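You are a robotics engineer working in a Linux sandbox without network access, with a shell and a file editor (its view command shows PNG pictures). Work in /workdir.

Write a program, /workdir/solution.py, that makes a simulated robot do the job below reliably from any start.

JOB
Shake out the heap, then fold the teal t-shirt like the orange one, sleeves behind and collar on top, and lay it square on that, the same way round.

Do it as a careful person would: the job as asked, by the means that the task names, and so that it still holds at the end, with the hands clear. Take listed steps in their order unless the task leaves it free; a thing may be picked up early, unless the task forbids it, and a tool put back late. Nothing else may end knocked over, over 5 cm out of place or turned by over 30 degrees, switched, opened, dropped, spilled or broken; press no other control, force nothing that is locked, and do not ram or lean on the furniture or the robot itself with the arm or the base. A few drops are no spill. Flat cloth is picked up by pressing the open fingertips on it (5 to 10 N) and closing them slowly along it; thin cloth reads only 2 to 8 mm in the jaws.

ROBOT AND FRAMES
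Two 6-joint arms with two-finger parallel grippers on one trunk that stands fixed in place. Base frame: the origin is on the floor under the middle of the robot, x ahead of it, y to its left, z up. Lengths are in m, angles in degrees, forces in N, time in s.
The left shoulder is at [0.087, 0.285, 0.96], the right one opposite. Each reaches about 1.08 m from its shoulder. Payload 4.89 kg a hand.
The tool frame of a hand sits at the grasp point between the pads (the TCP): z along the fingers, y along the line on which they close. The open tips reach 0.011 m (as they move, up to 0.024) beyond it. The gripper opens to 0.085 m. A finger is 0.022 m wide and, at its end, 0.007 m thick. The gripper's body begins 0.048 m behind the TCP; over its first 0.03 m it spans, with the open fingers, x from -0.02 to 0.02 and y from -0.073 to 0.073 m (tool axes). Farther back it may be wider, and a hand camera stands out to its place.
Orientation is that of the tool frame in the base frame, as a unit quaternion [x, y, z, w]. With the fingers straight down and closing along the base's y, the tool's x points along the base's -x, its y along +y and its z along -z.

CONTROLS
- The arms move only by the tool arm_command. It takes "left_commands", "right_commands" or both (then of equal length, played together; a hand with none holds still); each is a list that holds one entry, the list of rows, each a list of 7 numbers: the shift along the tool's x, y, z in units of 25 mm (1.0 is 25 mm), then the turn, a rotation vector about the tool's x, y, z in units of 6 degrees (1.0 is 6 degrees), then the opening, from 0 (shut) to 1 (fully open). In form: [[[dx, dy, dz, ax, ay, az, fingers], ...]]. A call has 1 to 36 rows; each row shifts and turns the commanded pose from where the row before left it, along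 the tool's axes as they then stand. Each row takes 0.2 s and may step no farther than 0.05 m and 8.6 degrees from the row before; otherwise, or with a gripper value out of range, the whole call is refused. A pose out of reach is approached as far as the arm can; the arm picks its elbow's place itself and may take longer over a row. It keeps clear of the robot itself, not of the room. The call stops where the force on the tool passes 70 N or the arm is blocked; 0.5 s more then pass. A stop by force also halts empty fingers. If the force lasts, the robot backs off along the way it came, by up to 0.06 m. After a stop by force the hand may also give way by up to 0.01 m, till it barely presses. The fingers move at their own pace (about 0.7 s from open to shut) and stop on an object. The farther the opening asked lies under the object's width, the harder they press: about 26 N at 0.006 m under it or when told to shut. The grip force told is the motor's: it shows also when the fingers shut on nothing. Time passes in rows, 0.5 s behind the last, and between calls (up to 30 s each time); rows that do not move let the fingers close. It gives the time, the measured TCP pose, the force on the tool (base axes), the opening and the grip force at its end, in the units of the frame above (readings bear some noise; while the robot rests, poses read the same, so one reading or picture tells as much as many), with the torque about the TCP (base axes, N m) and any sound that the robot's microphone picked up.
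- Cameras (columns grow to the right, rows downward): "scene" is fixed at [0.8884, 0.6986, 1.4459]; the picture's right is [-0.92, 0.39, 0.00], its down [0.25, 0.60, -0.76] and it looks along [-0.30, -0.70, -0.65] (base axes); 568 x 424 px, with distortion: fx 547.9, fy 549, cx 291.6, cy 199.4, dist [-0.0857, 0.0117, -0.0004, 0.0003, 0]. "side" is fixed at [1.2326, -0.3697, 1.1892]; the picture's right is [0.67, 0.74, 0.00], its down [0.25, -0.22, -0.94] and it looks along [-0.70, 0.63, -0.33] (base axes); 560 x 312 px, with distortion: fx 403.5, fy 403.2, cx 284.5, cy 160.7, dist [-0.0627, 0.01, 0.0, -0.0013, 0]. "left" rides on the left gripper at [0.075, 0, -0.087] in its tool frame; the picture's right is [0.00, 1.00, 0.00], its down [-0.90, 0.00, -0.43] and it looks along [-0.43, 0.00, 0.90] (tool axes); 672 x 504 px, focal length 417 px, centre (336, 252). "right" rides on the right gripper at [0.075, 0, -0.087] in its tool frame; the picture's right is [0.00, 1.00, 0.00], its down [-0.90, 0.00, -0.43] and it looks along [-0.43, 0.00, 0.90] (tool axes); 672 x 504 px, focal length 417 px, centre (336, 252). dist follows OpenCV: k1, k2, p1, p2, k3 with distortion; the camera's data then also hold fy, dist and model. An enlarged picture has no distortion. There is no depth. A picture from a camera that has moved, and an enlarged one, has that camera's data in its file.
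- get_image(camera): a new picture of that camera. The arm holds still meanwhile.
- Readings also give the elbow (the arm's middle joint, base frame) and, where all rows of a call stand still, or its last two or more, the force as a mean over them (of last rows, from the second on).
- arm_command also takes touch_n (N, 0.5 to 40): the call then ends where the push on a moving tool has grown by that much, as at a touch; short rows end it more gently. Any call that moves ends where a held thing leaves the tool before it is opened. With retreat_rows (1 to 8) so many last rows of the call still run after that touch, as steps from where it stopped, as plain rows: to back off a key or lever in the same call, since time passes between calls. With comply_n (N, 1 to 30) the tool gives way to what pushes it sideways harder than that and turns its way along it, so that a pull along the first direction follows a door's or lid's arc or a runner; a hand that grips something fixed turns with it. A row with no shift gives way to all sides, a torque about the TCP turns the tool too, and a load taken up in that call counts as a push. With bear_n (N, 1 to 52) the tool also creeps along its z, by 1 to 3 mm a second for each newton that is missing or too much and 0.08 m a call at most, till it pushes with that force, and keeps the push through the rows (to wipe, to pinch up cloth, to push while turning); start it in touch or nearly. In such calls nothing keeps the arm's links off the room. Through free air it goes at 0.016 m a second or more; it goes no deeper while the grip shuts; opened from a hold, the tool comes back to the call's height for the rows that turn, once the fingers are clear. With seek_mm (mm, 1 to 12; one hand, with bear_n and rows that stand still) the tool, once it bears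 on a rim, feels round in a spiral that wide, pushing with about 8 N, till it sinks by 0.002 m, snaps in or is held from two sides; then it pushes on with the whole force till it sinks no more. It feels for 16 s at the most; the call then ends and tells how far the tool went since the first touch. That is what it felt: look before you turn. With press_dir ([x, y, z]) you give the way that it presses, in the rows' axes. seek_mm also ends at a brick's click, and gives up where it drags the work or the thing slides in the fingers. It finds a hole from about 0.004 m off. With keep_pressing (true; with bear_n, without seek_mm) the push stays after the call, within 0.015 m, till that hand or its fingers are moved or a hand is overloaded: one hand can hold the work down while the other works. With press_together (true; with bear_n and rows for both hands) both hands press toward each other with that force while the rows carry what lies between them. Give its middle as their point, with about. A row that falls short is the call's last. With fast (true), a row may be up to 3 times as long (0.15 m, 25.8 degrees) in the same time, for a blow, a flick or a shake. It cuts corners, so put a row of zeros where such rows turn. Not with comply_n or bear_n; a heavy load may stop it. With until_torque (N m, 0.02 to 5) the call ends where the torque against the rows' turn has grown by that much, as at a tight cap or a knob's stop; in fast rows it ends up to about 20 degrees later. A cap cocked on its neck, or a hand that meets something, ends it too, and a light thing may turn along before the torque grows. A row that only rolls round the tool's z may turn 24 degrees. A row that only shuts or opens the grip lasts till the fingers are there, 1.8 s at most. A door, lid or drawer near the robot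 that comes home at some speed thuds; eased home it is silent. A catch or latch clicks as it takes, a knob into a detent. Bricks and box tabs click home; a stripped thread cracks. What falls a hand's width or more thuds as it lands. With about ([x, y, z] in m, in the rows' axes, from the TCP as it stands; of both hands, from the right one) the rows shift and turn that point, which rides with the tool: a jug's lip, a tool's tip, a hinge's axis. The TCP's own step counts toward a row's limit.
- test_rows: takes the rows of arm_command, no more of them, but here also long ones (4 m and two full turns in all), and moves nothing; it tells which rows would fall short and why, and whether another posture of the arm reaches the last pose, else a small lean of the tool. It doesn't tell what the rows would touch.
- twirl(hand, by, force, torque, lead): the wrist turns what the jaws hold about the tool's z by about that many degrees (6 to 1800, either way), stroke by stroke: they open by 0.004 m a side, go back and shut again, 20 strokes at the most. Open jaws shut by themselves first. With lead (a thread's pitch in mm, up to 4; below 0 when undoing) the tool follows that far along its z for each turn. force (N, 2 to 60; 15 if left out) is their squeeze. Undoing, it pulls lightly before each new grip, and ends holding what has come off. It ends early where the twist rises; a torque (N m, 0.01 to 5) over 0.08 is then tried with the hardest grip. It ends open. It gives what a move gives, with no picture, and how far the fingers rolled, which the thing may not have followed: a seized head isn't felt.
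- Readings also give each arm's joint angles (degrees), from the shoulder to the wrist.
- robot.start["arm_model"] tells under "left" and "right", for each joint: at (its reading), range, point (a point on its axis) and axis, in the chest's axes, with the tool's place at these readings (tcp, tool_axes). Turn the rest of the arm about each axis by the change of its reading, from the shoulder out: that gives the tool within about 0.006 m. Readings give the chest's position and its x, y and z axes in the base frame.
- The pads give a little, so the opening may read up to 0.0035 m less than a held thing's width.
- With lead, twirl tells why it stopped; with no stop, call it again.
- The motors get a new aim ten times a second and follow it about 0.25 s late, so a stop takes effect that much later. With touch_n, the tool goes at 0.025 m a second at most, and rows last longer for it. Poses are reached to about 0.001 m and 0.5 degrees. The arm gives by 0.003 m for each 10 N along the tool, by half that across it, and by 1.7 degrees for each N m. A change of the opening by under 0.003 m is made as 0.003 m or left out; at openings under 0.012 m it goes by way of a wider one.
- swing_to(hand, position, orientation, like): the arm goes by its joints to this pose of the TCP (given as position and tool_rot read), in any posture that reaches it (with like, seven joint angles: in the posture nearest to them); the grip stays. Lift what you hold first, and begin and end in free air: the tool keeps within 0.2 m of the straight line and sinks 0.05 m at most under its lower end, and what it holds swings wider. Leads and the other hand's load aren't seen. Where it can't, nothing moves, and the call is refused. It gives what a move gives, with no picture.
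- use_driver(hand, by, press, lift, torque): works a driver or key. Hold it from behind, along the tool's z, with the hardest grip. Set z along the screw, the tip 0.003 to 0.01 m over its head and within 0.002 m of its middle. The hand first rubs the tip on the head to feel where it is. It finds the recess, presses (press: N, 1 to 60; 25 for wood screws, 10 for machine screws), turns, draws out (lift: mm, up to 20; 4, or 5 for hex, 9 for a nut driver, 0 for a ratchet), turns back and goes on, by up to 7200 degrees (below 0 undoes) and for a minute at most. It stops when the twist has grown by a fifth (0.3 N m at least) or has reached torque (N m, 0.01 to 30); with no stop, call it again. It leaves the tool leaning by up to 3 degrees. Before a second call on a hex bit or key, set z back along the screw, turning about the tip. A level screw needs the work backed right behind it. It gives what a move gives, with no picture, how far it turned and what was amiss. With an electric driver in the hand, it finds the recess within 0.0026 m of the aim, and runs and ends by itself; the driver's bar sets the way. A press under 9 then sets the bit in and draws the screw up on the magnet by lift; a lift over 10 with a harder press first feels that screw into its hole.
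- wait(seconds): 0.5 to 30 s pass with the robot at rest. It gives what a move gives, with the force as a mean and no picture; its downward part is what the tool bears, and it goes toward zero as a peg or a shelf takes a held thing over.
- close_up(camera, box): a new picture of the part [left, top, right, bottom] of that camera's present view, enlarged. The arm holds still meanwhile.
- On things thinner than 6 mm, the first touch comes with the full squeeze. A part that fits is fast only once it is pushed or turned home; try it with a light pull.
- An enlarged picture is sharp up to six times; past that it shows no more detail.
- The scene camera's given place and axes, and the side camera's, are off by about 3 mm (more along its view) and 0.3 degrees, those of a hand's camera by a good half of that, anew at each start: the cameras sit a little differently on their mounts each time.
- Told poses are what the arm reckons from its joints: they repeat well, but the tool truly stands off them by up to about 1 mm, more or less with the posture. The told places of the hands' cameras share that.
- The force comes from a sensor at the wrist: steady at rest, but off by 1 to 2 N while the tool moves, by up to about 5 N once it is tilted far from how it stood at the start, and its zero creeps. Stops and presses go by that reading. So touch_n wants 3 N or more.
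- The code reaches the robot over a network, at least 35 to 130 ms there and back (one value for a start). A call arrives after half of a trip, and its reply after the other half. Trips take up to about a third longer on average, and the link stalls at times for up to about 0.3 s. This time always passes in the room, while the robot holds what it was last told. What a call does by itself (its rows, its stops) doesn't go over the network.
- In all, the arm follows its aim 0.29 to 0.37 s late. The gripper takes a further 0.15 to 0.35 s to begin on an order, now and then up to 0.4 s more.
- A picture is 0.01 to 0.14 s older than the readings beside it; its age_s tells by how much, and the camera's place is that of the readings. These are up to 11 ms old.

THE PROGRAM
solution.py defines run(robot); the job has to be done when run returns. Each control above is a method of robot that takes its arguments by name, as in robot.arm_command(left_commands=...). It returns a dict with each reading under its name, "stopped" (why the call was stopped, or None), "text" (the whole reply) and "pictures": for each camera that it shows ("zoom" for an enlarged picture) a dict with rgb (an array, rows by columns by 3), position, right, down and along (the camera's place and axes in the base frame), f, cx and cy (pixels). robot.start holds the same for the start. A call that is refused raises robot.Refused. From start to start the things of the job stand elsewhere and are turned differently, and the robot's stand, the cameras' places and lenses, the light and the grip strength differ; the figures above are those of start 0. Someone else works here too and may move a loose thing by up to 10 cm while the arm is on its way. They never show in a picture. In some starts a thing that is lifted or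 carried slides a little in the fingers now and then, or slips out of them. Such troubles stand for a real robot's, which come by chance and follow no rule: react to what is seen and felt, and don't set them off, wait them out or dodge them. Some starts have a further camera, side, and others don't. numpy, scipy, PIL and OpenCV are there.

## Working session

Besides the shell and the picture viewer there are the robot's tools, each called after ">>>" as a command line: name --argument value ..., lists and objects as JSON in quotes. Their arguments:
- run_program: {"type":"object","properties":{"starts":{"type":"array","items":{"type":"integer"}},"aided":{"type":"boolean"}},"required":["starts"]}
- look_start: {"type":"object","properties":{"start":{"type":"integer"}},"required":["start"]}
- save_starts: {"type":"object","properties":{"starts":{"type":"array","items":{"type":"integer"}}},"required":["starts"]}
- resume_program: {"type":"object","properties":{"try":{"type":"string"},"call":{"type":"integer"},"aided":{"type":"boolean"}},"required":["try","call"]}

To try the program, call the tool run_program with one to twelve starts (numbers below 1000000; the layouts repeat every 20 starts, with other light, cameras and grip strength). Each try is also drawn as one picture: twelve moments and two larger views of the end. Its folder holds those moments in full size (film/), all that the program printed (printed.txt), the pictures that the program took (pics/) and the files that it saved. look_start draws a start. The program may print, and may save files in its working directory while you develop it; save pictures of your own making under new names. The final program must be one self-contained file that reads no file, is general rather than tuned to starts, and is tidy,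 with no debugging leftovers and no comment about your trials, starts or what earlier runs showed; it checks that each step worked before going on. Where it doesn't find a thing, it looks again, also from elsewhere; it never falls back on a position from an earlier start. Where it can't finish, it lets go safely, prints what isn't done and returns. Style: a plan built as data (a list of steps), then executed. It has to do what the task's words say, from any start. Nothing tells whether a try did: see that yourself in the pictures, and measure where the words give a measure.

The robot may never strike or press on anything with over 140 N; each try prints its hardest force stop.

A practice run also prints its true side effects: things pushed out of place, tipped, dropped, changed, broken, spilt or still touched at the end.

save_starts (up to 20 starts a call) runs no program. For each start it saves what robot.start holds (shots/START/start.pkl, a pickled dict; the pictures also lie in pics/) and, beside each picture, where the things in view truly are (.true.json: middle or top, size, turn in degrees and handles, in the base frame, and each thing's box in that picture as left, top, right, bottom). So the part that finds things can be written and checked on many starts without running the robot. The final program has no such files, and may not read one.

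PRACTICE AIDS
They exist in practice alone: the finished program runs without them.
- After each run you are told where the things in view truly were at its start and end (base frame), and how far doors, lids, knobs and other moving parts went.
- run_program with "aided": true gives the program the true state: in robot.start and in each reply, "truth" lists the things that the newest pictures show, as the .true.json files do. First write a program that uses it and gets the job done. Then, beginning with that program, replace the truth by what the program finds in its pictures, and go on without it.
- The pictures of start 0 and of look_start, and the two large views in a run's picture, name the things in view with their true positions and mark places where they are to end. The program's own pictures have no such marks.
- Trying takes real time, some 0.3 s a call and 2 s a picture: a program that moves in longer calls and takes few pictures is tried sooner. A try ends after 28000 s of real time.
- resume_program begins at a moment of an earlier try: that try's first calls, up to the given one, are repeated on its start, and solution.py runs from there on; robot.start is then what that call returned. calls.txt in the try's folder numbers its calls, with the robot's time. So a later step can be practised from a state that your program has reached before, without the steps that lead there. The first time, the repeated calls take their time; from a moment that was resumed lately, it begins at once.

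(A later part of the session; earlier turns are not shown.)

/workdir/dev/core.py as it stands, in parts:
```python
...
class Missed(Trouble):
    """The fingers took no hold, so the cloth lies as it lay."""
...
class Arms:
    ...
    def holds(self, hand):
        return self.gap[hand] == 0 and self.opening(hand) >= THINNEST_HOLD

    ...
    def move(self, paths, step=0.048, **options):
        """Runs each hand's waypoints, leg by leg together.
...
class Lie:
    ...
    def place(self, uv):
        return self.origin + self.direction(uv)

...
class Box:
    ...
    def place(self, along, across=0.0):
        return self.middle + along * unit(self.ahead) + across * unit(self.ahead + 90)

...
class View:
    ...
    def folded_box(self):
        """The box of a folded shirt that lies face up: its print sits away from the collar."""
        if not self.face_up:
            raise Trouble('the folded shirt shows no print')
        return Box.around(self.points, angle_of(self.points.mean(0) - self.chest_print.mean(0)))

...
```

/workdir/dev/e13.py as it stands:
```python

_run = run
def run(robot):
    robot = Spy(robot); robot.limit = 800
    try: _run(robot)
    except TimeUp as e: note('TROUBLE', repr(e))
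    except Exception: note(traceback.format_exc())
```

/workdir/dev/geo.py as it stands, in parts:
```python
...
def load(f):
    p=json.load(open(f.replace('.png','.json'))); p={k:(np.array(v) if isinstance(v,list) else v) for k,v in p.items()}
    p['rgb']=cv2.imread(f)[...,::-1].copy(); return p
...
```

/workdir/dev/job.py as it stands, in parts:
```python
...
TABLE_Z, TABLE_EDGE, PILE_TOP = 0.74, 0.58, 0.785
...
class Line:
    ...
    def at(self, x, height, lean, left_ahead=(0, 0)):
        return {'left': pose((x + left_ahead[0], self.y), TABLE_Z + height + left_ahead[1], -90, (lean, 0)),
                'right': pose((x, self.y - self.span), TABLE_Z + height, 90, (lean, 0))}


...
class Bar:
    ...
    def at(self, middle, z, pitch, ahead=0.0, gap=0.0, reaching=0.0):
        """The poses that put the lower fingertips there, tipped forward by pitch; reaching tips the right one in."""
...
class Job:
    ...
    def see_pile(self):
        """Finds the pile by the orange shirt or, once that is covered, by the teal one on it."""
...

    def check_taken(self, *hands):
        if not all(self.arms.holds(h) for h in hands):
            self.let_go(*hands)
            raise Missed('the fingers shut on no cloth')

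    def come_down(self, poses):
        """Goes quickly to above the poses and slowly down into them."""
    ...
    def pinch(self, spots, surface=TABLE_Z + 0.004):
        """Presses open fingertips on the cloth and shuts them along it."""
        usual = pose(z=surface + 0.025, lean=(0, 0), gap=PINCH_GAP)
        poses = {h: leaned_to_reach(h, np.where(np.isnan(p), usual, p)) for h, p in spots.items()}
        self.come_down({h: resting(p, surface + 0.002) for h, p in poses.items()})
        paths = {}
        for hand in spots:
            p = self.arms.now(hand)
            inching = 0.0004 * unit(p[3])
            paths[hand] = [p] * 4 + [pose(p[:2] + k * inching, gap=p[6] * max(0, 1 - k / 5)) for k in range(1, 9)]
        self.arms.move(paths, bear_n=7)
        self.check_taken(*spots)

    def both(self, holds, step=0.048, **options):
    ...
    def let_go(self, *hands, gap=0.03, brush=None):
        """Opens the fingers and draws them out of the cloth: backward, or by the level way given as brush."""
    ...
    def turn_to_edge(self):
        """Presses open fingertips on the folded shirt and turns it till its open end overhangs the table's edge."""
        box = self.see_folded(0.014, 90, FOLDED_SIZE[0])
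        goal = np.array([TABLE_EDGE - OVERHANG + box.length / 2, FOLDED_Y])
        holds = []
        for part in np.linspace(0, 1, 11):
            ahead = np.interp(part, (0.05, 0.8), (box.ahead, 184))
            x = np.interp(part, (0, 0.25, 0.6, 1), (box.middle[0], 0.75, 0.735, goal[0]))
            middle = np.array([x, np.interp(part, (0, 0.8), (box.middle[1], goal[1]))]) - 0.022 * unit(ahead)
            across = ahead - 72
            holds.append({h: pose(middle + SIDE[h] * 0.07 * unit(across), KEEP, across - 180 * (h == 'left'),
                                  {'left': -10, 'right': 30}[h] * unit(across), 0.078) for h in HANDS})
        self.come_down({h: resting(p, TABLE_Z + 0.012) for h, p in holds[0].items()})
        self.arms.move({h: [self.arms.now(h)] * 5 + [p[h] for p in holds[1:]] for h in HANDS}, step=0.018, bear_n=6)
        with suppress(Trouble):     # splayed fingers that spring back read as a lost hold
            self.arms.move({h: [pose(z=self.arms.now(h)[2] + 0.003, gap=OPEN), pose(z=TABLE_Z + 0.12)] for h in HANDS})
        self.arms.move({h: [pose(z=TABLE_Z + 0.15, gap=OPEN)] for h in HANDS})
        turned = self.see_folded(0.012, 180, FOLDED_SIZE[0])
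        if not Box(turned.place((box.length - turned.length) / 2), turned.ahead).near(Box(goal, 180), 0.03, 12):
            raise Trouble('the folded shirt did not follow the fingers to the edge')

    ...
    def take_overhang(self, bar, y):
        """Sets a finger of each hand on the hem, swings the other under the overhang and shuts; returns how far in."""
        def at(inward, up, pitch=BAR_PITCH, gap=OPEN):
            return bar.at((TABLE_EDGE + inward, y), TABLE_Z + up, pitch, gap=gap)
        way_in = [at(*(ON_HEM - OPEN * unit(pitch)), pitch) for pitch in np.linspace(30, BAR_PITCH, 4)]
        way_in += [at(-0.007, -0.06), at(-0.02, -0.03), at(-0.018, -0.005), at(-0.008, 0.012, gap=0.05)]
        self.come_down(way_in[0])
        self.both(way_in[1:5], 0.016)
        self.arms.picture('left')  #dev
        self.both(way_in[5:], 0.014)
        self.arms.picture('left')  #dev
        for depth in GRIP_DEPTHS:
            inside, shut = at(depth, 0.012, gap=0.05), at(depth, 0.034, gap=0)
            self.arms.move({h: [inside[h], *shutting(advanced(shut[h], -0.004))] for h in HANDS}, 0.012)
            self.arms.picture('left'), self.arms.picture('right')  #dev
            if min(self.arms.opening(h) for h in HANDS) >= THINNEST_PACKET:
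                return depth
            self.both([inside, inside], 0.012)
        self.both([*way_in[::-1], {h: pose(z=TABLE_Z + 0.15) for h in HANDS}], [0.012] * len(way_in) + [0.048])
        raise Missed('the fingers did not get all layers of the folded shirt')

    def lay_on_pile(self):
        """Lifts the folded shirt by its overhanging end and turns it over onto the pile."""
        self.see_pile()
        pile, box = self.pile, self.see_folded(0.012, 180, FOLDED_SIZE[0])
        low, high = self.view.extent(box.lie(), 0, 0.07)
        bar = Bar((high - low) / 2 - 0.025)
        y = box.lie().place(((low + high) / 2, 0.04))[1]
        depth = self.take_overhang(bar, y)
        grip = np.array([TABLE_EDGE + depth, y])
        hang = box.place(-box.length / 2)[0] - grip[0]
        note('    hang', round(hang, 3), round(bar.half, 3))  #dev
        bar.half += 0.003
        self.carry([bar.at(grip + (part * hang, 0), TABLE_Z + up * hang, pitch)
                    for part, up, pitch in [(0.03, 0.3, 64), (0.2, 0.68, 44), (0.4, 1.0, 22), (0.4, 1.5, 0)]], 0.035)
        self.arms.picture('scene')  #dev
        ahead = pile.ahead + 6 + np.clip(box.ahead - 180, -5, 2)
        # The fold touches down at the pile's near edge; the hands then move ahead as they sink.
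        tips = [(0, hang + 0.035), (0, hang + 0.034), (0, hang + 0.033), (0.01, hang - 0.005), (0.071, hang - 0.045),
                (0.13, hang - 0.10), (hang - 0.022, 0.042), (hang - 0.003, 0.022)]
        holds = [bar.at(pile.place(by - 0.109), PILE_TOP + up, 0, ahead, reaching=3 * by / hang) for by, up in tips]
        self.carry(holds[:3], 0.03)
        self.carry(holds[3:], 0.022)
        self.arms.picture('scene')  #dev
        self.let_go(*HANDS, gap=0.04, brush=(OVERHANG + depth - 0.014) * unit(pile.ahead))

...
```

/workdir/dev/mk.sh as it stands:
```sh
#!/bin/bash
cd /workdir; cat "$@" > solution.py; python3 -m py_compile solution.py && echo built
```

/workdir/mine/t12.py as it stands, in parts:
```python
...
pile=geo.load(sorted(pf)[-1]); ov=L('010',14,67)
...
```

View /workdir/mine/m.png

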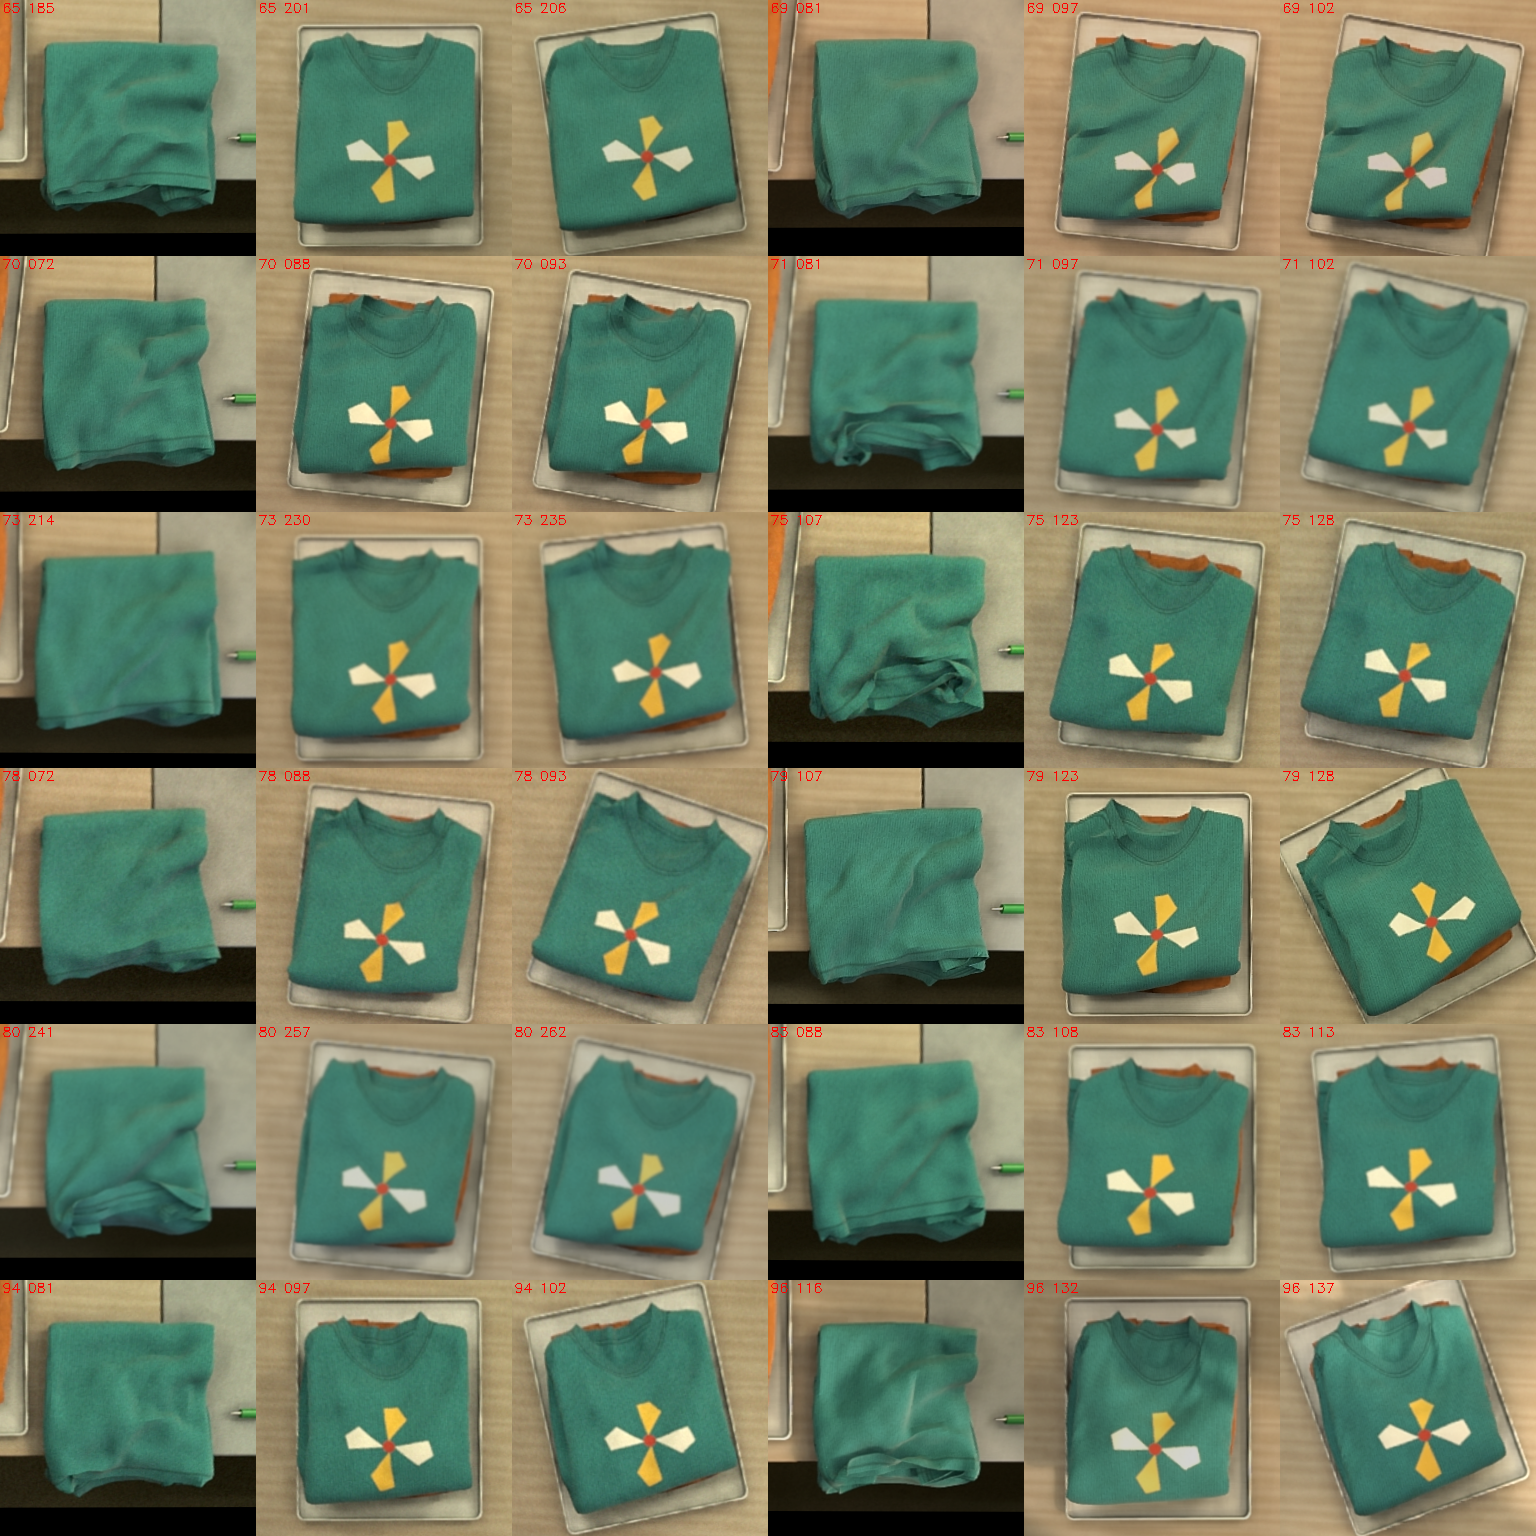

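```bash
cd /workdir; for s in 65 73 83; do echo == $s; grep -m1 -B4 -A4 "TROUBLE" runs/028_start$s/log.txt | cut -c1-170; done; python3 - <<'E'
import sys,glob; sys.path.insert(0,'dev'); import geo,numpy as np
G={'note':lambda *a:None}; exec(open('dev/core.py').read(),G)
for s in (65,69,70,71,75,80,94):
    fs=sorted(glob.glob(f'runs/028_start{s}/c*see_pile.look_left.png')); first=geo.load(fs[0]); g=G['white_balance'](first['rgb'])
    p=geo.load(fs[-2]); p={**p,'rgb':p['rgb']*g}; b=G['View'](p,G['orange_pixels'],.78).folded_box()
    print(s,'orange measured',np.round([b.length,b.width],3))
E
for d in runs/028_start*; do grep -hE "^[0-9]+ [0-9.]+/[0-9]+" $d/log.txt | tail -1 | cut -d' ' -f2; done | tr '\n' ' '
```

```text
== 65
86 see_folded.look PIC left 
    box [0.731, 0.129, 91.0, 0.469, 0.222, 0.967]
87 249.9/2683 pinch.come_down | L 821,-81,771 o34.4 F0,-1,0 | R 653,-86,774 o34.0 F1,-1,1 
88 253.3/2722 fold_hem_up.pinch | L 823,-82,770 o13.2 F0,0,3 | R 659,-85,770 o6.1 F0,-1,3 stopped in row 8 (left hand): the held thing left the tool; the commanded pose i
TROUBLE Trouble('stopped in row 8 (left hand): the held thing left the tool; the commanded pose is now the measured one')
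89 255.4/2739 come_clear.let_go | L 823,-82,855 o60.5 F0,0,-1 | R 637,-85,850 o60.1 F2,-1,0 
90 257.1/2741 pick_up.look | L 655,160,1318 o84.8 F-1,0,0 | R 549,-200,1000 o85.3 F1,0,0 
91 pick_up.look PIC left 
    fit None none area 0.1 print 0
== 73
61 145.1/1484 pinch.come_down | L 795,-77,770 o33.7 F0,0,1 | R 643,-80,773 o34.4 F1,0,1 
62 154.9/1636 fold_hem_up.pinch | L 798,-77,769 o8.1 F-2,0,8 | R 649,-80,770 o7.0 F-1,1,9 
63 156.6/1661 carry.both | L 799,-11,867 o3.0 F0,-1,0 | R 648,-13,866 o0.0 F1,1,0 stopped in row 5 (right hand): the held thing left the tool; the commanded pose is now t
    short 0.34 0.0] / right joints allow a turn about the tool's z of: [150.0, -200.0] / chest position: [-0.0002, 0.0001, 0.9601] / chest axes: [[1.0, 0.0001, 0.0001], [
TROUBLE Trouble('stopped in row 5 (right hand): the held thing left the tool; the commanded pose is now the measured one')
64 158.9/1682 come_clear.let_go | L 799,-11,867 o3.0 F-1,-1,-1 | R 625,-13,947 o85.1 F1,1,0 
65 161.6/1720 open_heap.hang_from | L 738,200,1480 o3.0 F-3,-2,-1 | R 659,-102,1161 o85.1 F2,0,3 
66 open_heap.take_lowest PIC right 
    tip [0.774 0.191 1.01 ]
== 83
26 44.6/507 pinch.come_down | L 632,79,767 o41.6 F0,0,0 | R 884,-96,790 o2.7 F1,0,0 
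27 53.4/622 shake_out.pinch | L 634,77,767 o6.7 F-2,1,8 | R 884,-96,791 o2.7 F1,0,0 
28 56.9/668 carry.both | L 820,314,1261 o6.3 F1,0,-1 | R 822,5,1221 o2.7 F1,1,0 
29 60.5/712 shake_and_lay.lift_line | L 821,314,1261 o0.0 F1,0,0 | R 821,-69,1220 o2.7 F1,1,0 stopped in row 16 (left hand): the held thing left the tool; the commanded p
TROUBLE Trouble('the left hand holds no cloth')
30 63.4/739 come_clear.let_go | L 813,314,1348 o85.3 F1,0,0 | R 821,-69,1220 o2.7 F1,0,1 
31 65.5/758 open_heap.hang_from | L 603,322,1161 o85.3 F2,1,4 | R 759,50,1480 o2.7 F2,0,1 
32 open_heap.take_lowest PIC left 
    tip [0.802 0.075 0.998]
65 orange measured [0.228 0.204]
69 orange measured [0.229 0.205]
70 orange measured [0.228 0.205]
71 orange measured [0.228 0.204]
75 orange measured [0.229 0.205]
80 orange measured [0.225 0.203]
94 orange measured [0.229 0.204]
539.5/5029 242.0/2737 210.4/2521 254.6/2951 539.4/5090 325.9/3534 194.6/2242 332.9/3300 639.1/6079 259.7/2786 223.1/2380 338.6/3335 
```

```bash
cd /workdir; cp dev/core.py dev/core_028.py; cp dev/job.py dev/job_028.py; grep -n check_taken dev/job.py; python3 - <<'E'
def edit(p,pairs):
    s=open(p).read()
    for a,b in pairs:
        assert s.count(a)==1,(s.count(a),a)
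        s=s.replace(a,b)
    open(p,'w').write(s)
edit('dev/job.py',[
("""    def check_taken(self, *hands):
        if not all(self.arms.holds(h) for h in hands):
            self.let_go(*hands)
            raise Missed('the fingers shut on no cloth')

""",""),
("""        self.arms.move(paths, bear_n=7)
        self.check_taken(*spots)
""","""        with suppress(Trouble):
            self.arms.move(paths, bear_n=7)
        if self.arms.readings['stopped'] or not all(self.arms.holds(h) for h in spots):
            self.let_go(*spots)
            raise Missed('the fingers took no hold of the cloth')
"""),
("(0.13, hang - 0.10), (hang - 0.022, 0.042), (hang - 0.003, 0.022)]","(0.132, hang - 0.10), (hang - 0.016, 0.042), (hang + 0.004, 0.022)]"),
("""        holds = [bar.at(pile.place(by - 0.109), PILE_TOP + up, 0, ahead, reaching=3 * by / hang) for by, up in tips]
""","""        holds = [bar.at(pile.place(by - 0.109, 0.006 * (by / hang - 1)), PILE_TOP + up, 0, ahead,
                        reaching=3 * by / hang) for by, up in tips]
"""),
("""        way_in += [at(-0.007""","""        # Rising outward, the lower finger lifts the drooping collar without tucking it under.
        way_in += [at(-0.007"""),
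])
E
dev/mk.sh dev/core.py dev/job.py dev/hooks.py dev/e13.py; python3 mine/t12.py 2 -b 2>&1 | grep -vE "PIC|^    (fit|tip|pile|box|flat|folds|length|span)" | tail -22 | cut -c1-140
cat > dev/final.sh <<'E'
#!/bin/bash
cd /workdir; cat dev/core.py dev/job.py | grep -v '#dev$' > solution.py; python3 -m py_compile solution.py && echo built final
E
chmod +x dev/final.sh; dev/final.sh; wc -l solution.py; grep -nE "note\(|open\(|imwrite|#dev|print\(" solution.py; awk 'length>120' solution.py; python3 -m pyflakes solution.py 2>&1 | head; grep -n "#" solution.py | cut -c1-150
```

```text
174:    def check_taken(self, *hands):
195:        self.check_taken(*spots)
built
171 320.4/15 see_pile.look | L 655,560,1315 o85.0 F0,0,0 | R 550,-200,1000 o85.0 F0,0,0 
173 322.0/16 fetch_pile.push_tray | L 761,804,914 o85.0 F0,0,0 | R 550,-200,1000 o85.0 F0,0,0 
174 323.8/16 push_tray.come_down | L 761,804,754 o85.0 F0,0,0 | R 550,-200,1000 o85.0 F0,0,0 
175 330.0/16 fetch_pile.push_tray | L 771,401,894 o85.0 F0,0,0 | R 550,-200,1000 o85.0 F0,0,0 
176 331.6/16 see_pile.look | L 655,160,1315 o85.0 F0,0,0 | R 550,-200,1000 o85.0 F0,0,0 
180 334.4/16 take_overhang.come_down | L 550,63,742 o85.0 F0,0,0 | R 550,-101,742 o85.0 F0,0,0 
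181 336.4/16 take_overhang.both | L 576,63,724 o85.0 F0,0,0 | R 576,-101,724 o85.0 F0,0,0 
183 338.2/16 take_overhang.both | L 562,65,782 o50.0 F0,0,0 | R 562,-103,782 o50.0 F0,0,0 
185 340.4/17 lay_on_pile.take_overhang | L 568,66,781 o5.5 F0,0,0 | R 568,-104,781 o5.5 F0,0,0 
    hang 0.17 0.08
188 343.2/17 carry.both | L 657,69,1018 o5.5 F0,0,0 | R 657,-107,1018 o5.5 F0,0,0 
190 346.0/17 carry.both | L 624,318,1011 o5.5 F0,0,0 | R 642,143,1011 o5.5 F0,0,0 
191 349.4/17 carry.both | L 798,324,830 o5.5 F0,0,0 | R 816,147,830 o5.5 F0,0,0 
193 351.4/17 lay_on_pile.let_go | L 866,323,880 o40.0 F0,0,0 | R 884,147,880 o40.0 F0,0,0 
194 353.2/17 check_result.look | L 655,160,1315 o85.0 F0,0,0 | R 550,-200,1000 o85.0 F0,0,0 
    result [0.001, 0.0, 0.0, 0.24, 0.222, 0.984, 930.0, 0.121] [[0.118, 0.11], [0.12, 0.11]]
196 354.8/17 return_pile.push_tray | L 735,70,914 o85.0 F0,0,0 | R 550,-200,1000 o85.0 F0,0,0 
197 356.6/17 push_tray.come_down | L 735,70,754 o85.0 F0,0,0 | R 550,-200,1000 o85.0 F0,0,0 
198 362.8/18 return_pile.push_tray | L 788,469,894 o85.0 F0,0,0 | R 550,-200,1000 o85.0 F0,0,0 
199 364.4/18 see_pile.look | L 655,560,1315 o85.0 F0,0,0 | R 550,-200,1000 o85.0 F0,0,0 
201 365.2/18 run.clear_hands | L 655,560,1315 o85.0 F0,0,0 | R 550,-200,1000 o85.0 F0,0,0 
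Done: the teal shirt lies folded on the orange one.
built final
1113 solution.py
1105:            print(f'Could not {step.what}: {trouble}')
1113:    print('Not done: ' + '; '.join(undone) if undone else 'Done: the teal shirt lies folded on the orange one.')
python3.13: No module named pyflakes
12:# ------------------------------------------------------------------ the robot
101:        self.yaw = {h: 0.0 for h in HANDS}      # within half a turn of how far each wrist is wound
177:# ------------------------------------------------------------------ pictures
179:# Pictures are mapped onto a grid of cells that covers the table.
274:# ------------------------------------------------------------------ shapes on the table
276:# The shirt's pattern: u runs across from its middle, v down from the tips of its collar.
280:# Its edge from corner to corner: how far along (and how much that may vary), how sharp a bend (and ditto).
285:HEAPED, FOLDED, WELL_SPREAD = 0.015, 0.036, 0.08    # the least area that a shirt then covers
489:# ------------------------------------------------------------------ the job
492:# Where the left hand's camera looks down from, and where idle hands wait.
496:# Where a hand lets the shirt hang; the directions in which the other one looks at it and reaches for it.
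503:# Places on the shirt's pattern: the u of each hold and fold, and the v where the hem is let go.
507:# The folded shirt is taken at the table's edge, and the pile is brought to where both hands reach it.
586:        self.view = None            # the last look from above
587:        self.pile = None            # where the orange shirt is now
588:        self.home = None            # where it stood before its tray was slid
589:        self.cover = None           # once the teal shirt hides it: its offset and turn from that
590:        self.collar_y = None        # how far toward the pile the spread shirt may reach
592:    # ---- looking
650:    # ---- taking hold, carrying and letting go
715:    # ---- shaking out
805:    # ---- spreading
890:    # ---- folding
940:    # ---- onto the pile
956:        with suppress(Trouble):     # splayed fingers that spring back read as a lost hold
1002:        # Rising outward, the lower finger lifts the drooping collar without tucking it under.
1030:        # The fold touches down at the pile's near edge; the hands then move ahead as they sink.
1059:# ------------------------------------------------------------------ the plan
```

```bash
cd /workdir && wc -l solution.py && python -c "import ast;ast.parse(open('solution.py').read())" && md5sum solution.py && ls && cat solution.py | sed -n 1,420p
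```

```text
1113 solution.py
9d6d6f1ebd86b5a866ca81912a082015  solution.py
__pycache__
dev
mine
pics
runs
shots
solution.py
start0
"""Shake out the heaped teal t-shirt, fold it like the orange one and lay it square on that."""
from collections import Counter
from contextlib import suppress
from dataclasses import dataclass
from typing import Callable

import cv2
import numpy as np
from scipy import ndimage
from scipy.spatial.transform import Rotation

# ------------------------------------------------------------------ the robot

HANDS = ('left', 'right')
OTHER = {'left': 'right', 'right': 'left'}
ARM_BASE = {'left': np.array([0.06, 0.42]), 'right': np.array([0.06, -0.42])}
SHOULDER_Z, ARM_OFFSET, ARM_SPAN, WRIST_LINK, TOOL_LENGTH = 0.96, 0.134, 0.808, 0.10, 0.242
CAMERA_IN_TOOL = np.array([0.075, 0.0, -0.087])
FINGERS_DOWN = np.diag([-1.0, 1.0, -1.0])
OPEN, THINNEST_HOLD = 0.085, 0.0007
KEEP = np.nan


class Trouble(Exception):
    """A step did not work; the text says what was seen or felt."""


class Missed(Trouble):
    """The fingers took no hold, so the cloth lies as it lay."""


def unit(angle):
    return np.array([np.cos(np.radians(angle)), np.sin(np.radians(angle))])


def angle_of(vector):
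    return np.degrees(np.arctan2(vector[1], vector[0]))


def wrap(angle, period=360.0):
    return (angle + period / 2) % period - period / 2


def heading(hand, xy):
    return angle_of(np.asarray(xy[:2]) - ARM_BASE[hand])


def pose(xy=(KEEP, KEEP), z=KEEP, yaw=KEEP, lean=(KEEP, KEEP), gap=KEEP):
    """A hand's pose as one vector; what is left out stays as it is.

    yaw: turn about the vertical (at 0 the fingers close along y); lean: a level vector, in
    degrees, toward which the fingers are then tipped; gap: the opening in m.
    """
    return np.array([xy[0], xy[1], z, yaw, lean[0], lean[1], gap], float)


def axes_of(p):
    tip = Rotation.from_rotvec([p[5], -p[4], 0], degrees=True)
    return (tip * Rotation.from_euler('z', p[3], degrees=True)).as_matrix() @ FINGERS_DOWN


def in_reach(hand, p):
    """Whether the upper arm and forearm can span the way from the shoulder to this pose's wrist."""
    along = axes_of(p)[:, 2]
    wrist = p[:3] - TOOL_LENGTH * along
    level = wrist[:2] - ARM_BASE[hand]
    distance = max(np.linalg.norm(level), ARM_OFFSET)
    aside = np.degrees(np.arcsin(ARM_OFFSET / distance)) * (1 if hand == 'left' else -1)
    link = np.array([-along[2], along[:2] @ unit(angle_of(level) + aside)])
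    joint = np.array([np.sqrt(distance ** 2 - ARM_OFFSET ** 2), wrist[2] - SHOULDER_Z])
    return np.linalg.norm(joint - WRIST_LINK * link / np.linalg.norm(link)) <= ARM_SPAN


def leaned_to_reach(hand, p):
    """The pose, tipped away from the arm's base as little as is needed to get there; failing that, nearer."""
    q, away = p.copy(), unit(heading(hand, p))
    while not in_reach(hand, q) and np.linalg.norm(q[4:6]) < (88 if p[2] > SHOULDER_Z else 50):
        q[4:6] += 2 * away
    while not in_reach(hand, q) and (q[:2] - ARM_BASE[hand]) @ away > 0.3:
        q[:2] -= 0.005 * away
    return q


def tip_reach(gap):
    """How far the fingertips stand beyond the TCP."""
    return 0.024 - 0.013 * (gap / OPEN) ** 2


def tip_depth(p):
    """How far the lowest fingertip corner lies under the TCP."""
    return np.abs(axes_of(p)[2]) @ [0.011, p[6] / 2 + 0.007, tip_reach(p[6])]


class Arms:
    """Moves the hands along waypoints given in the base frame."""

    def __init__(self, robot):
        self.robot = robot
        self.readings = robot.start
        self.gap = self.gaps_as_read()
        self.yaw = {h: 0.0 for h in HANDS}      # within half a turn of how far each wrist is wound
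        self.colour_gain = {}

    def opening(self, hand):
        return self.readings[hand + '_opening']

    def gaps_as_read(self):
        return {h: min(self.opening(h), OPEN) if self.opening(h) > 0.015 else 0.0 for h in HANDS}

    def holds(self, hand):
        return self.gap[hand] == 0 and self.opening(hand) >= THINNEST_HOLD

    def now(self, hand):
        at = np.array(self.readings[hand + '_position'])
        axes = Rotation.from_quat(self.readings[hand + '_tool_rot']).as_matrix()
        lean = np.degrees(np.arccos(np.clip(-axes[2, 2], -1, 1))) * unit(angle_of(axes[:, 2]))
        upright = (axes_of(pose(yaw=0, lean=lean)) @ FINGERS_DOWN).T @ axes
        yaw = self.yaw[hand] + wrap(angle_of(-upright[:, 0]) - self.yaw[hand])
        return pose(at, at[2], yaw, lean, self.gap[hand])

    def move(self, paths, step=0.048, **options):
        """Runs each hand's waypoints, leg by leg together.

        step: the length of a row, for all legs or for each; one over 5 cm makes it a fast move.
        """
        legs = max(len(path) for path in paths.values())
        steps = np.broadcast_to(step, legs)
        fast = steps.max() > 0.05
        tracks = {h: [self.now(h)] for h in paths}
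        for leg, step in enumerate(steps):
            goals, rows = {}, 1
            for hand, path in paths.items():
                here, goal = tracks[hand][-1], path[min(leg, len(path) - 1)]
                goal = np.where(np.isnan(goal), here, goal)
                goals[hand] = goal = goal if 'bear_n' in options else leaned_to_reach(hand, goal)
                change = goal - here
                turn = abs(change[3]) + np.linalg.norm(change[4:6])
                rows = max(rows, np.linalg.norm(change[:3]) / step, turn / (22 if step > 0.05 else 8.3))
            for hand, track in tracks.items():
                track += list(np.linspace(track[-1], goals[hand], int(np.ceil(rows - 1e-6)) + 1)[1:])
        commands = {h + '_commands': self.rows(track) for h, track in tracks.items()}
        if fast:
            options['fast'] = True
        for first in range(0, len(tracks[hand]) - 1, 36):
            part = {name: [rows[first:first + 36]] for name, rows in commands.items()}
            self.readings = self.robot.arm_command(**part, **options)
            short = 0.0
            for hand, track in tracks.items():
                goal = track[first:first + 37][-1]
                self.yaw[hand] = (track[first][3] + goal[3]) / 2
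                short = max(short, np.linalg.norm(self.now(hand)[:3] - goal[:3]))
            if 'touch_n' not in options and (self.readings['stopped'] or short > 0.04):
                self.gap = self.gaps_as_read()
                raise Trouble(self.readings['stopped'] or 'a hand did not get where it was sent')
        for hand, track in tracks.items():
            self.gap[hand] = track[-1][6]

    @staticmethod
    def rows(track):
        """The steps from pose to pose, in the tool's axes and the units of arm_command."""
        rows = []
        for a, b in zip(track, track[1:]):
            back = axes_of(a).T
            turn = Rotation.from_matrix(back @ axes_of(b)).as_rotvec(degrees=True)
            row = [*back @ (b[:3] - a[:3]) / 0.025, *turn / 6, np.clip(b[6] / OPEN, 0, 1)]
            rows.append([round(float(x), 5) for x in row])
        return rows

    def picture(self, camera, of_table=False):
        """A new picture; the first one of the table sets that camera's white balance."""
        picture = self.robot.get_image(camera=camera)['pictures'][camera]
        if of_table and camera not in self.colour_gain:
            self.colour_gain[camera] = white_balance(picture['rgb'])
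        return {**picture, 'rgb': picture['rgb'] * self.colour_gain.get(camera, 1.0)}


# ------------------------------------------------------------------ pictures

# Pictures are mapped onto a grid of cells that covers the table.
CELL = 0.002
MAP_X, MAP_Y = np.arange(0.44, 1.30, CELL), np.arange(-0.34, 0.96, CELL)
WOOD = np.array([1.14, 1.0, 0.76])


def white_balance(rgb):
    """The gains that take out a colour cast, from a picture whose brighter half is mostly the wooden table."""
    wood = np.median(rgb[rgb[..., 1] >= np.median(rgb[..., 1])], axis=0)
    return WOOD * wood[1] / wood


def channels(picture):
    return np.moveaxis(cv2.GaussianBlur(picture['rgb'], (3, 3), 0).astype(np.float32) + 2, -1, 0)


def teal_pixels(picture):
    r, g, b = channels(picture)
    return (g > 1.27 * r) & (b > 0.97 * r) & (b > 0.58 * g) & (b < 1.06 * g) & (g > 9)


def orange_pixels(picture):
    r, g, b = channels(picture)
    return (r > 1.35 * g) & (g > 1.45 * b) & (r > 50)


def contours(mask):
    return cv2.findContours(mask.astype(np.uint8), cv2.RETR_EXTERNAL, cv2.CHAIN_APPROX_NONE)[0]


def largest_patch(mask):
    """The largest connected patch, its holes filled."""
    clean = cv2.morphologyEx(mask.astype(np.uint8), cv2.MORPH_OPEN, np.ones((3, 3), np.uint8))
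    outlines = contours(cv2.morphologyEx(clean, cv2.MORPH_CLOSE, np.ones((3, 3), np.uint8)))
    patch = np.zeros(mask.shape, np.uint8)
    if outlines:
        cv2.drawContours(patch, [max(outlines, key=cv2.contourArea)], 0, 1, cv2.FILLED)
    return patch > 0


def print_pixels(picture, cloth):
    """The chest print: light spots that the cloth surrounds."""
    patch = largest_patch(cloth)
    if not patch.any():
        return patch
    green = channels(picture)[1]
    return patch & ~cloth & (green > 1.2 * np.median(green[patch]))


def sample(picture, mask, points):
    """The mask's value where the picture shows each of the points."""
    ray = points - picture['position']
    depth = np.maximum(ray @ picture['along'], 1e-6)
    x, y = ray @ picture['right'] / depth, ray @ picture['down'] / depth
    k1, k2 = picture['dist'][:2] if 'dist' in picture else (0, 0)
    r2 = np.minimum(x * x + y * y, 2)
    bend = 1 + k1 * r2 + k2 * r2 * r2
    col = np.floor(picture['cx'] + picture['f'] * x * bend).astype(int)
    row = np.floor(picture['cy'] + picture.get('fy', picture['f']) * y * bend).astype(int)
    inside = (col >= 0) & (col < mask.shape[1]) & (row >= 0) & (row < mask.shape[0])
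    return inside & mask[np.where(inside, row, 0), np.where(inside, col, 0)]


def map_of(picture, mask, z):
    """A picture's mask as seen from straight above, for things at the height z."""
    return sample(picture, mask, np.stack(np.broadcast_arrays(MAP_X[:, None], MAP_Y[None], z), -1))


def points_of(top_view):
    rows, cols = np.nonzero(top_view)
    return np.stack([MAP_X[rows], MAP_Y[cols]], 1)


def lowest_tip(pictures, holder):
    """Where hanging cloth can be taken just above its lowest point, from its silhouettes.

    One picture gives no depth, so the cloth is then taken to hang straight under its holder.
    """
    span = np.arange(-0.18, 0.18, 0.006)
    heights = np.arange(holder[2] - 0.66, holder[2] - 0.12, 0.006)
    points = np.stack(np.meshgrid(holder[0] + span, holder[1] + span, heights), -1).reshape(-1, 3)
    if len(pictures) == 1:
        points = points[np.abs((points - holder)[:, :2] @ unit(angle_of(pictures[0]['along']))) < 0.01]
    for picture in pictures:
        points = points[sample(picture, largest_patch(teal_pixels(picture)), points)]
    if len(points) < 30:
        raise Trouble('no cloth hangs from the hand')
    low = points[:, 2] + 0.3 * points[:, :2] @ unit(angle_of(pictures[-1]['along']))
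    end = points[low <= np.sort(low)[2] + 0.007]
    bottom = np.sort(end[:, 2])[2]
    end = end[np.argmin(np.linalg.norm(end - np.median(end, 0), axis=1))]
    near = (np.linalg.norm(points[:, :2] - end[:2], axis=1) < 0.03) & (points[:, 2] <= max(bottom + 0.025, end[2]))
    return np.append(points[near, :2].mean(0), bottom + 0.022)


# ------------------------------------------------------------------ shapes on the table

# The shirt's pattern: u runs across from its middle, v down from the tips of its collar.
COLLAR, CUFF, HEM = np.array([0.059, 0.0]), np.array([0.270, 0.118]), np.array([0.167, 0.475])
PRINT_TOP = 0.115
FOLDED_SIZE = np.array([0.24, 0.213])
# Its edge from corner to corner: how far along (and how much that may vary), how sharp a bend (and ditto).
CUFF_TO_ARMPIT = [(0.10, 0.013, 72, 15), (0.042, 0.016, -65, 20)]
CUFF_TO_COLLAR = [(-0.238, 0.018, 40, 14), (-0.06, 0.02, -10, 6), (-0.06, 0.02, 38, 16)]
ARMPIT_TO_HEM = [(0.27, 0.02, 80, 15)]
NEAR, FAR = -1, 1
HEAPED, FOLDED, WELL_SPREAD = 0.015, 0.036, 0.08    # the least area that a shirt then covers


@dataclass
class Lie:
    """Where the pattern lies: the top of its collar, the direction of its hem, and which side counts as u > 0."""
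    origin: np.ndarray
    turn: float
    side: int = FAR

    @classmethod
    def through(cls, origin, uv, xy, side):
        """The lie with this origin in which the pattern's point uv lies toward xy."""
        return cls(origin, angle_of(xy - origin) - side * angle_of(uv[::-1]), side)

    def direction(self, uv):
        return np.asarray(uv) @ np.array([self.side * unit(self.turn + 90), unit(self.turn)])

    def place(self, uv):
        return self.origin + self.direction(uv)

    def in_pattern(self, xy):
        return (np.asarray(xy) - self.origin) @ self.direction(np.eye(2)).T


@dataclass
class Box:
    """The rectangle round a folded shirt; ahead is the direction of its collar end."""
    middle: np.ndarray
    ahead: float
    length: float = 0.0
    width: float = 0.0

    @classmethod
    def around(cls, points, roughly_ahead):
        def at(ahead):
            axes = np.array([unit(ahead), unit(ahead + 90)])
            low, high = np.percentile(points @ axes.T, [0.2, 99.8], axis=0)
            return cls((low + high) / 2 @ axes, ahead, *(high - low + CELL))
        return min((at(roughly_ahead + turn) for turn in np.arange(-40, 40.1, 0.5)), key=lambda b: b.length * b.width)

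    def place(self, along, across=0.0):
        return self.middle + along * unit(self.ahead) + across * unit(self.ahead + 90)

    def local(self, xy):
        """How far along and across from the middle the points lie."""
        return (np.asarray(xy) - self.middle) @ np.array([unit(self.ahead), unit(self.ahead + 90)]).T

    def near(self, other, distance, turn):
        return np.linalg.norm(self.middle - other.middle) < distance and abs(wrap(self.ahead - other.ahead)) < turn

    def lie(self):
        return Lie(self.place(self.length / 2), self.ahead + 180)


class Outline:
    """A cloth's edge as a ring of evenly spaced points; on the given side it runs from the collar to the hem."""

    def __init__(self, cloth, side):
        cells = max(contours(cloth), key=len)[:, 0]
        ring = np.stack([MAP_X[cells[:, 1]], MAP_Y[cells[:, 0]]], 1)[::-side]
        ring = ndimage.gaussian_filter1d(ring, 1.0, 0, mode='wrap')
        run = np.append(0, np.cumsum(np.linalg.norm(np.diff(ring, axis=0), axis=1)))
        self.points = np.stack([np.interp(np.arange(0, run[-1], CELL), run, c) for c in ring.T], 1)
        ahead = angle_of((np.roll(self.points, -9, 0) - self.points).T)
        self.bend = side * wrap(np.roll(ahead, 9) - ahead)
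        self.side = side

    def at(self, index, further=0.0):
        return self.points[np.round(np.asarray(index) + further / CELL).astype(int) % len(self.points)]

    def corners(self):
        return np.nonzero((self.bend == ndimage.maximum_filter1d(self.bend, 15, mode='wrap')) & (self.bend > 40))[0]

    def follow(self, start, legs):
        """Finds corner after corner of the pattern's edge; returns their indices and how badly they fit."""
        found, misfit = [], 0.0
        for length, give, bend, sway in legs:
            run = np.arange(max(abs(length) - 2.5 * give, 0.014), abs(length) + 2.5 * give, CELL)
            index = start + np.round(np.sign(length) * run / CELL).astype(int)
            sharpness = self.bend[index % len(self.bend)] / bend
            detour = run - np.linalg.norm(self.at(index) - self.at(start), axis=1)
            cost = (((run - abs(length)) / give) ** 2 + (np.maximum(1 - sharpness, 0) * bend / sway) ** 2
                    + (detour / (0.002 + 0.03 * abs(length))) ** 2 + 1 - sharpness)
            start = index[cost.argmin()]
            found.append(start)
            misfit += min(cost.min(), 9)
        return found, misfit


class Sleeve:
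    """One side of the shirt, traced along the outline from a corner that is taken for the top of its cuff."""

    def __init__(self, outline, cuff):
        self.outline, self.cuff = outline, cuff
        (self.cuff_low, armpit), self.armpit_misfit = outline.follow(cuff, CUFF_TO_ARMPIT)
        (self.neck, _, across), collar_misfit = outline.follow(cuff, CUFF_TO_COLLAR)
        (self.hem,), self.hem_misfit = outline.follow(armpit, ARMPIT_TO_HEM)
        self.misfit = min(((outline.bend[cuff] - 80) / 15) ** 2, 9) + self.armpit_misfit + collar_misfit
        self.lie = Lie.through(outline.at([self.neck, across]).mean(0), CUFF, outline.at(cuff), outline.side)

    def shoulder_spot(self, u):
        """Where to pinch the shoulder, that far from the shirt's middle."""
        edge = self.outline.at(np.interp(u, (COLLAR[0], CUFF[0]), (self.neck, self.cuff)))
        return edge + self.lie.direction((0, 0.022))

    def lies_flat(self):
        """Whether the side runs straight down to a square hem; the lie is then set by that corner."""
        lie = Lie.through(self.lie.origin, HEM, self.outline.at(self.hem), self.lie.side)
        hem = lie.in_pattern(self.outline.at(self.hem, np.arange(0.008, 0.22, CELL)))[:, 1]
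        flat = self.hem_misfit < 3 and hem[0] > HEM[1] - 0.025 and np.ptp(hem[:50]) < 0.015 and np.ptp(hem) < 0.028
        if flat:
            self.lie = lie
        return flat


class View:
    """A cloth as seen from straight above."""

    def __init__(self, picture, colour, z):
        pixels = colour(picture)
        self.coloured = map_of(picture, pixels, z)
        self.cloth = largest_patch(self.coloured)
        self.area = self.cloth.sum() * CELL ** 2
        self.points = points_of(self.cloth)
        self.chest_print = points_of(map_of(picture, print_pixels(picture, pixels), z) & self.cloth)

    @property
    def face_up(self):
        return len(self.chest_print) * CELL ** 2 > 0.0009

    def sleeves(self, side):
        outline = Outline(self.cloth, side)
        return [Sleeve(outline, corner) for corner in outline.corners()]

    def far_sleeve(self):
```

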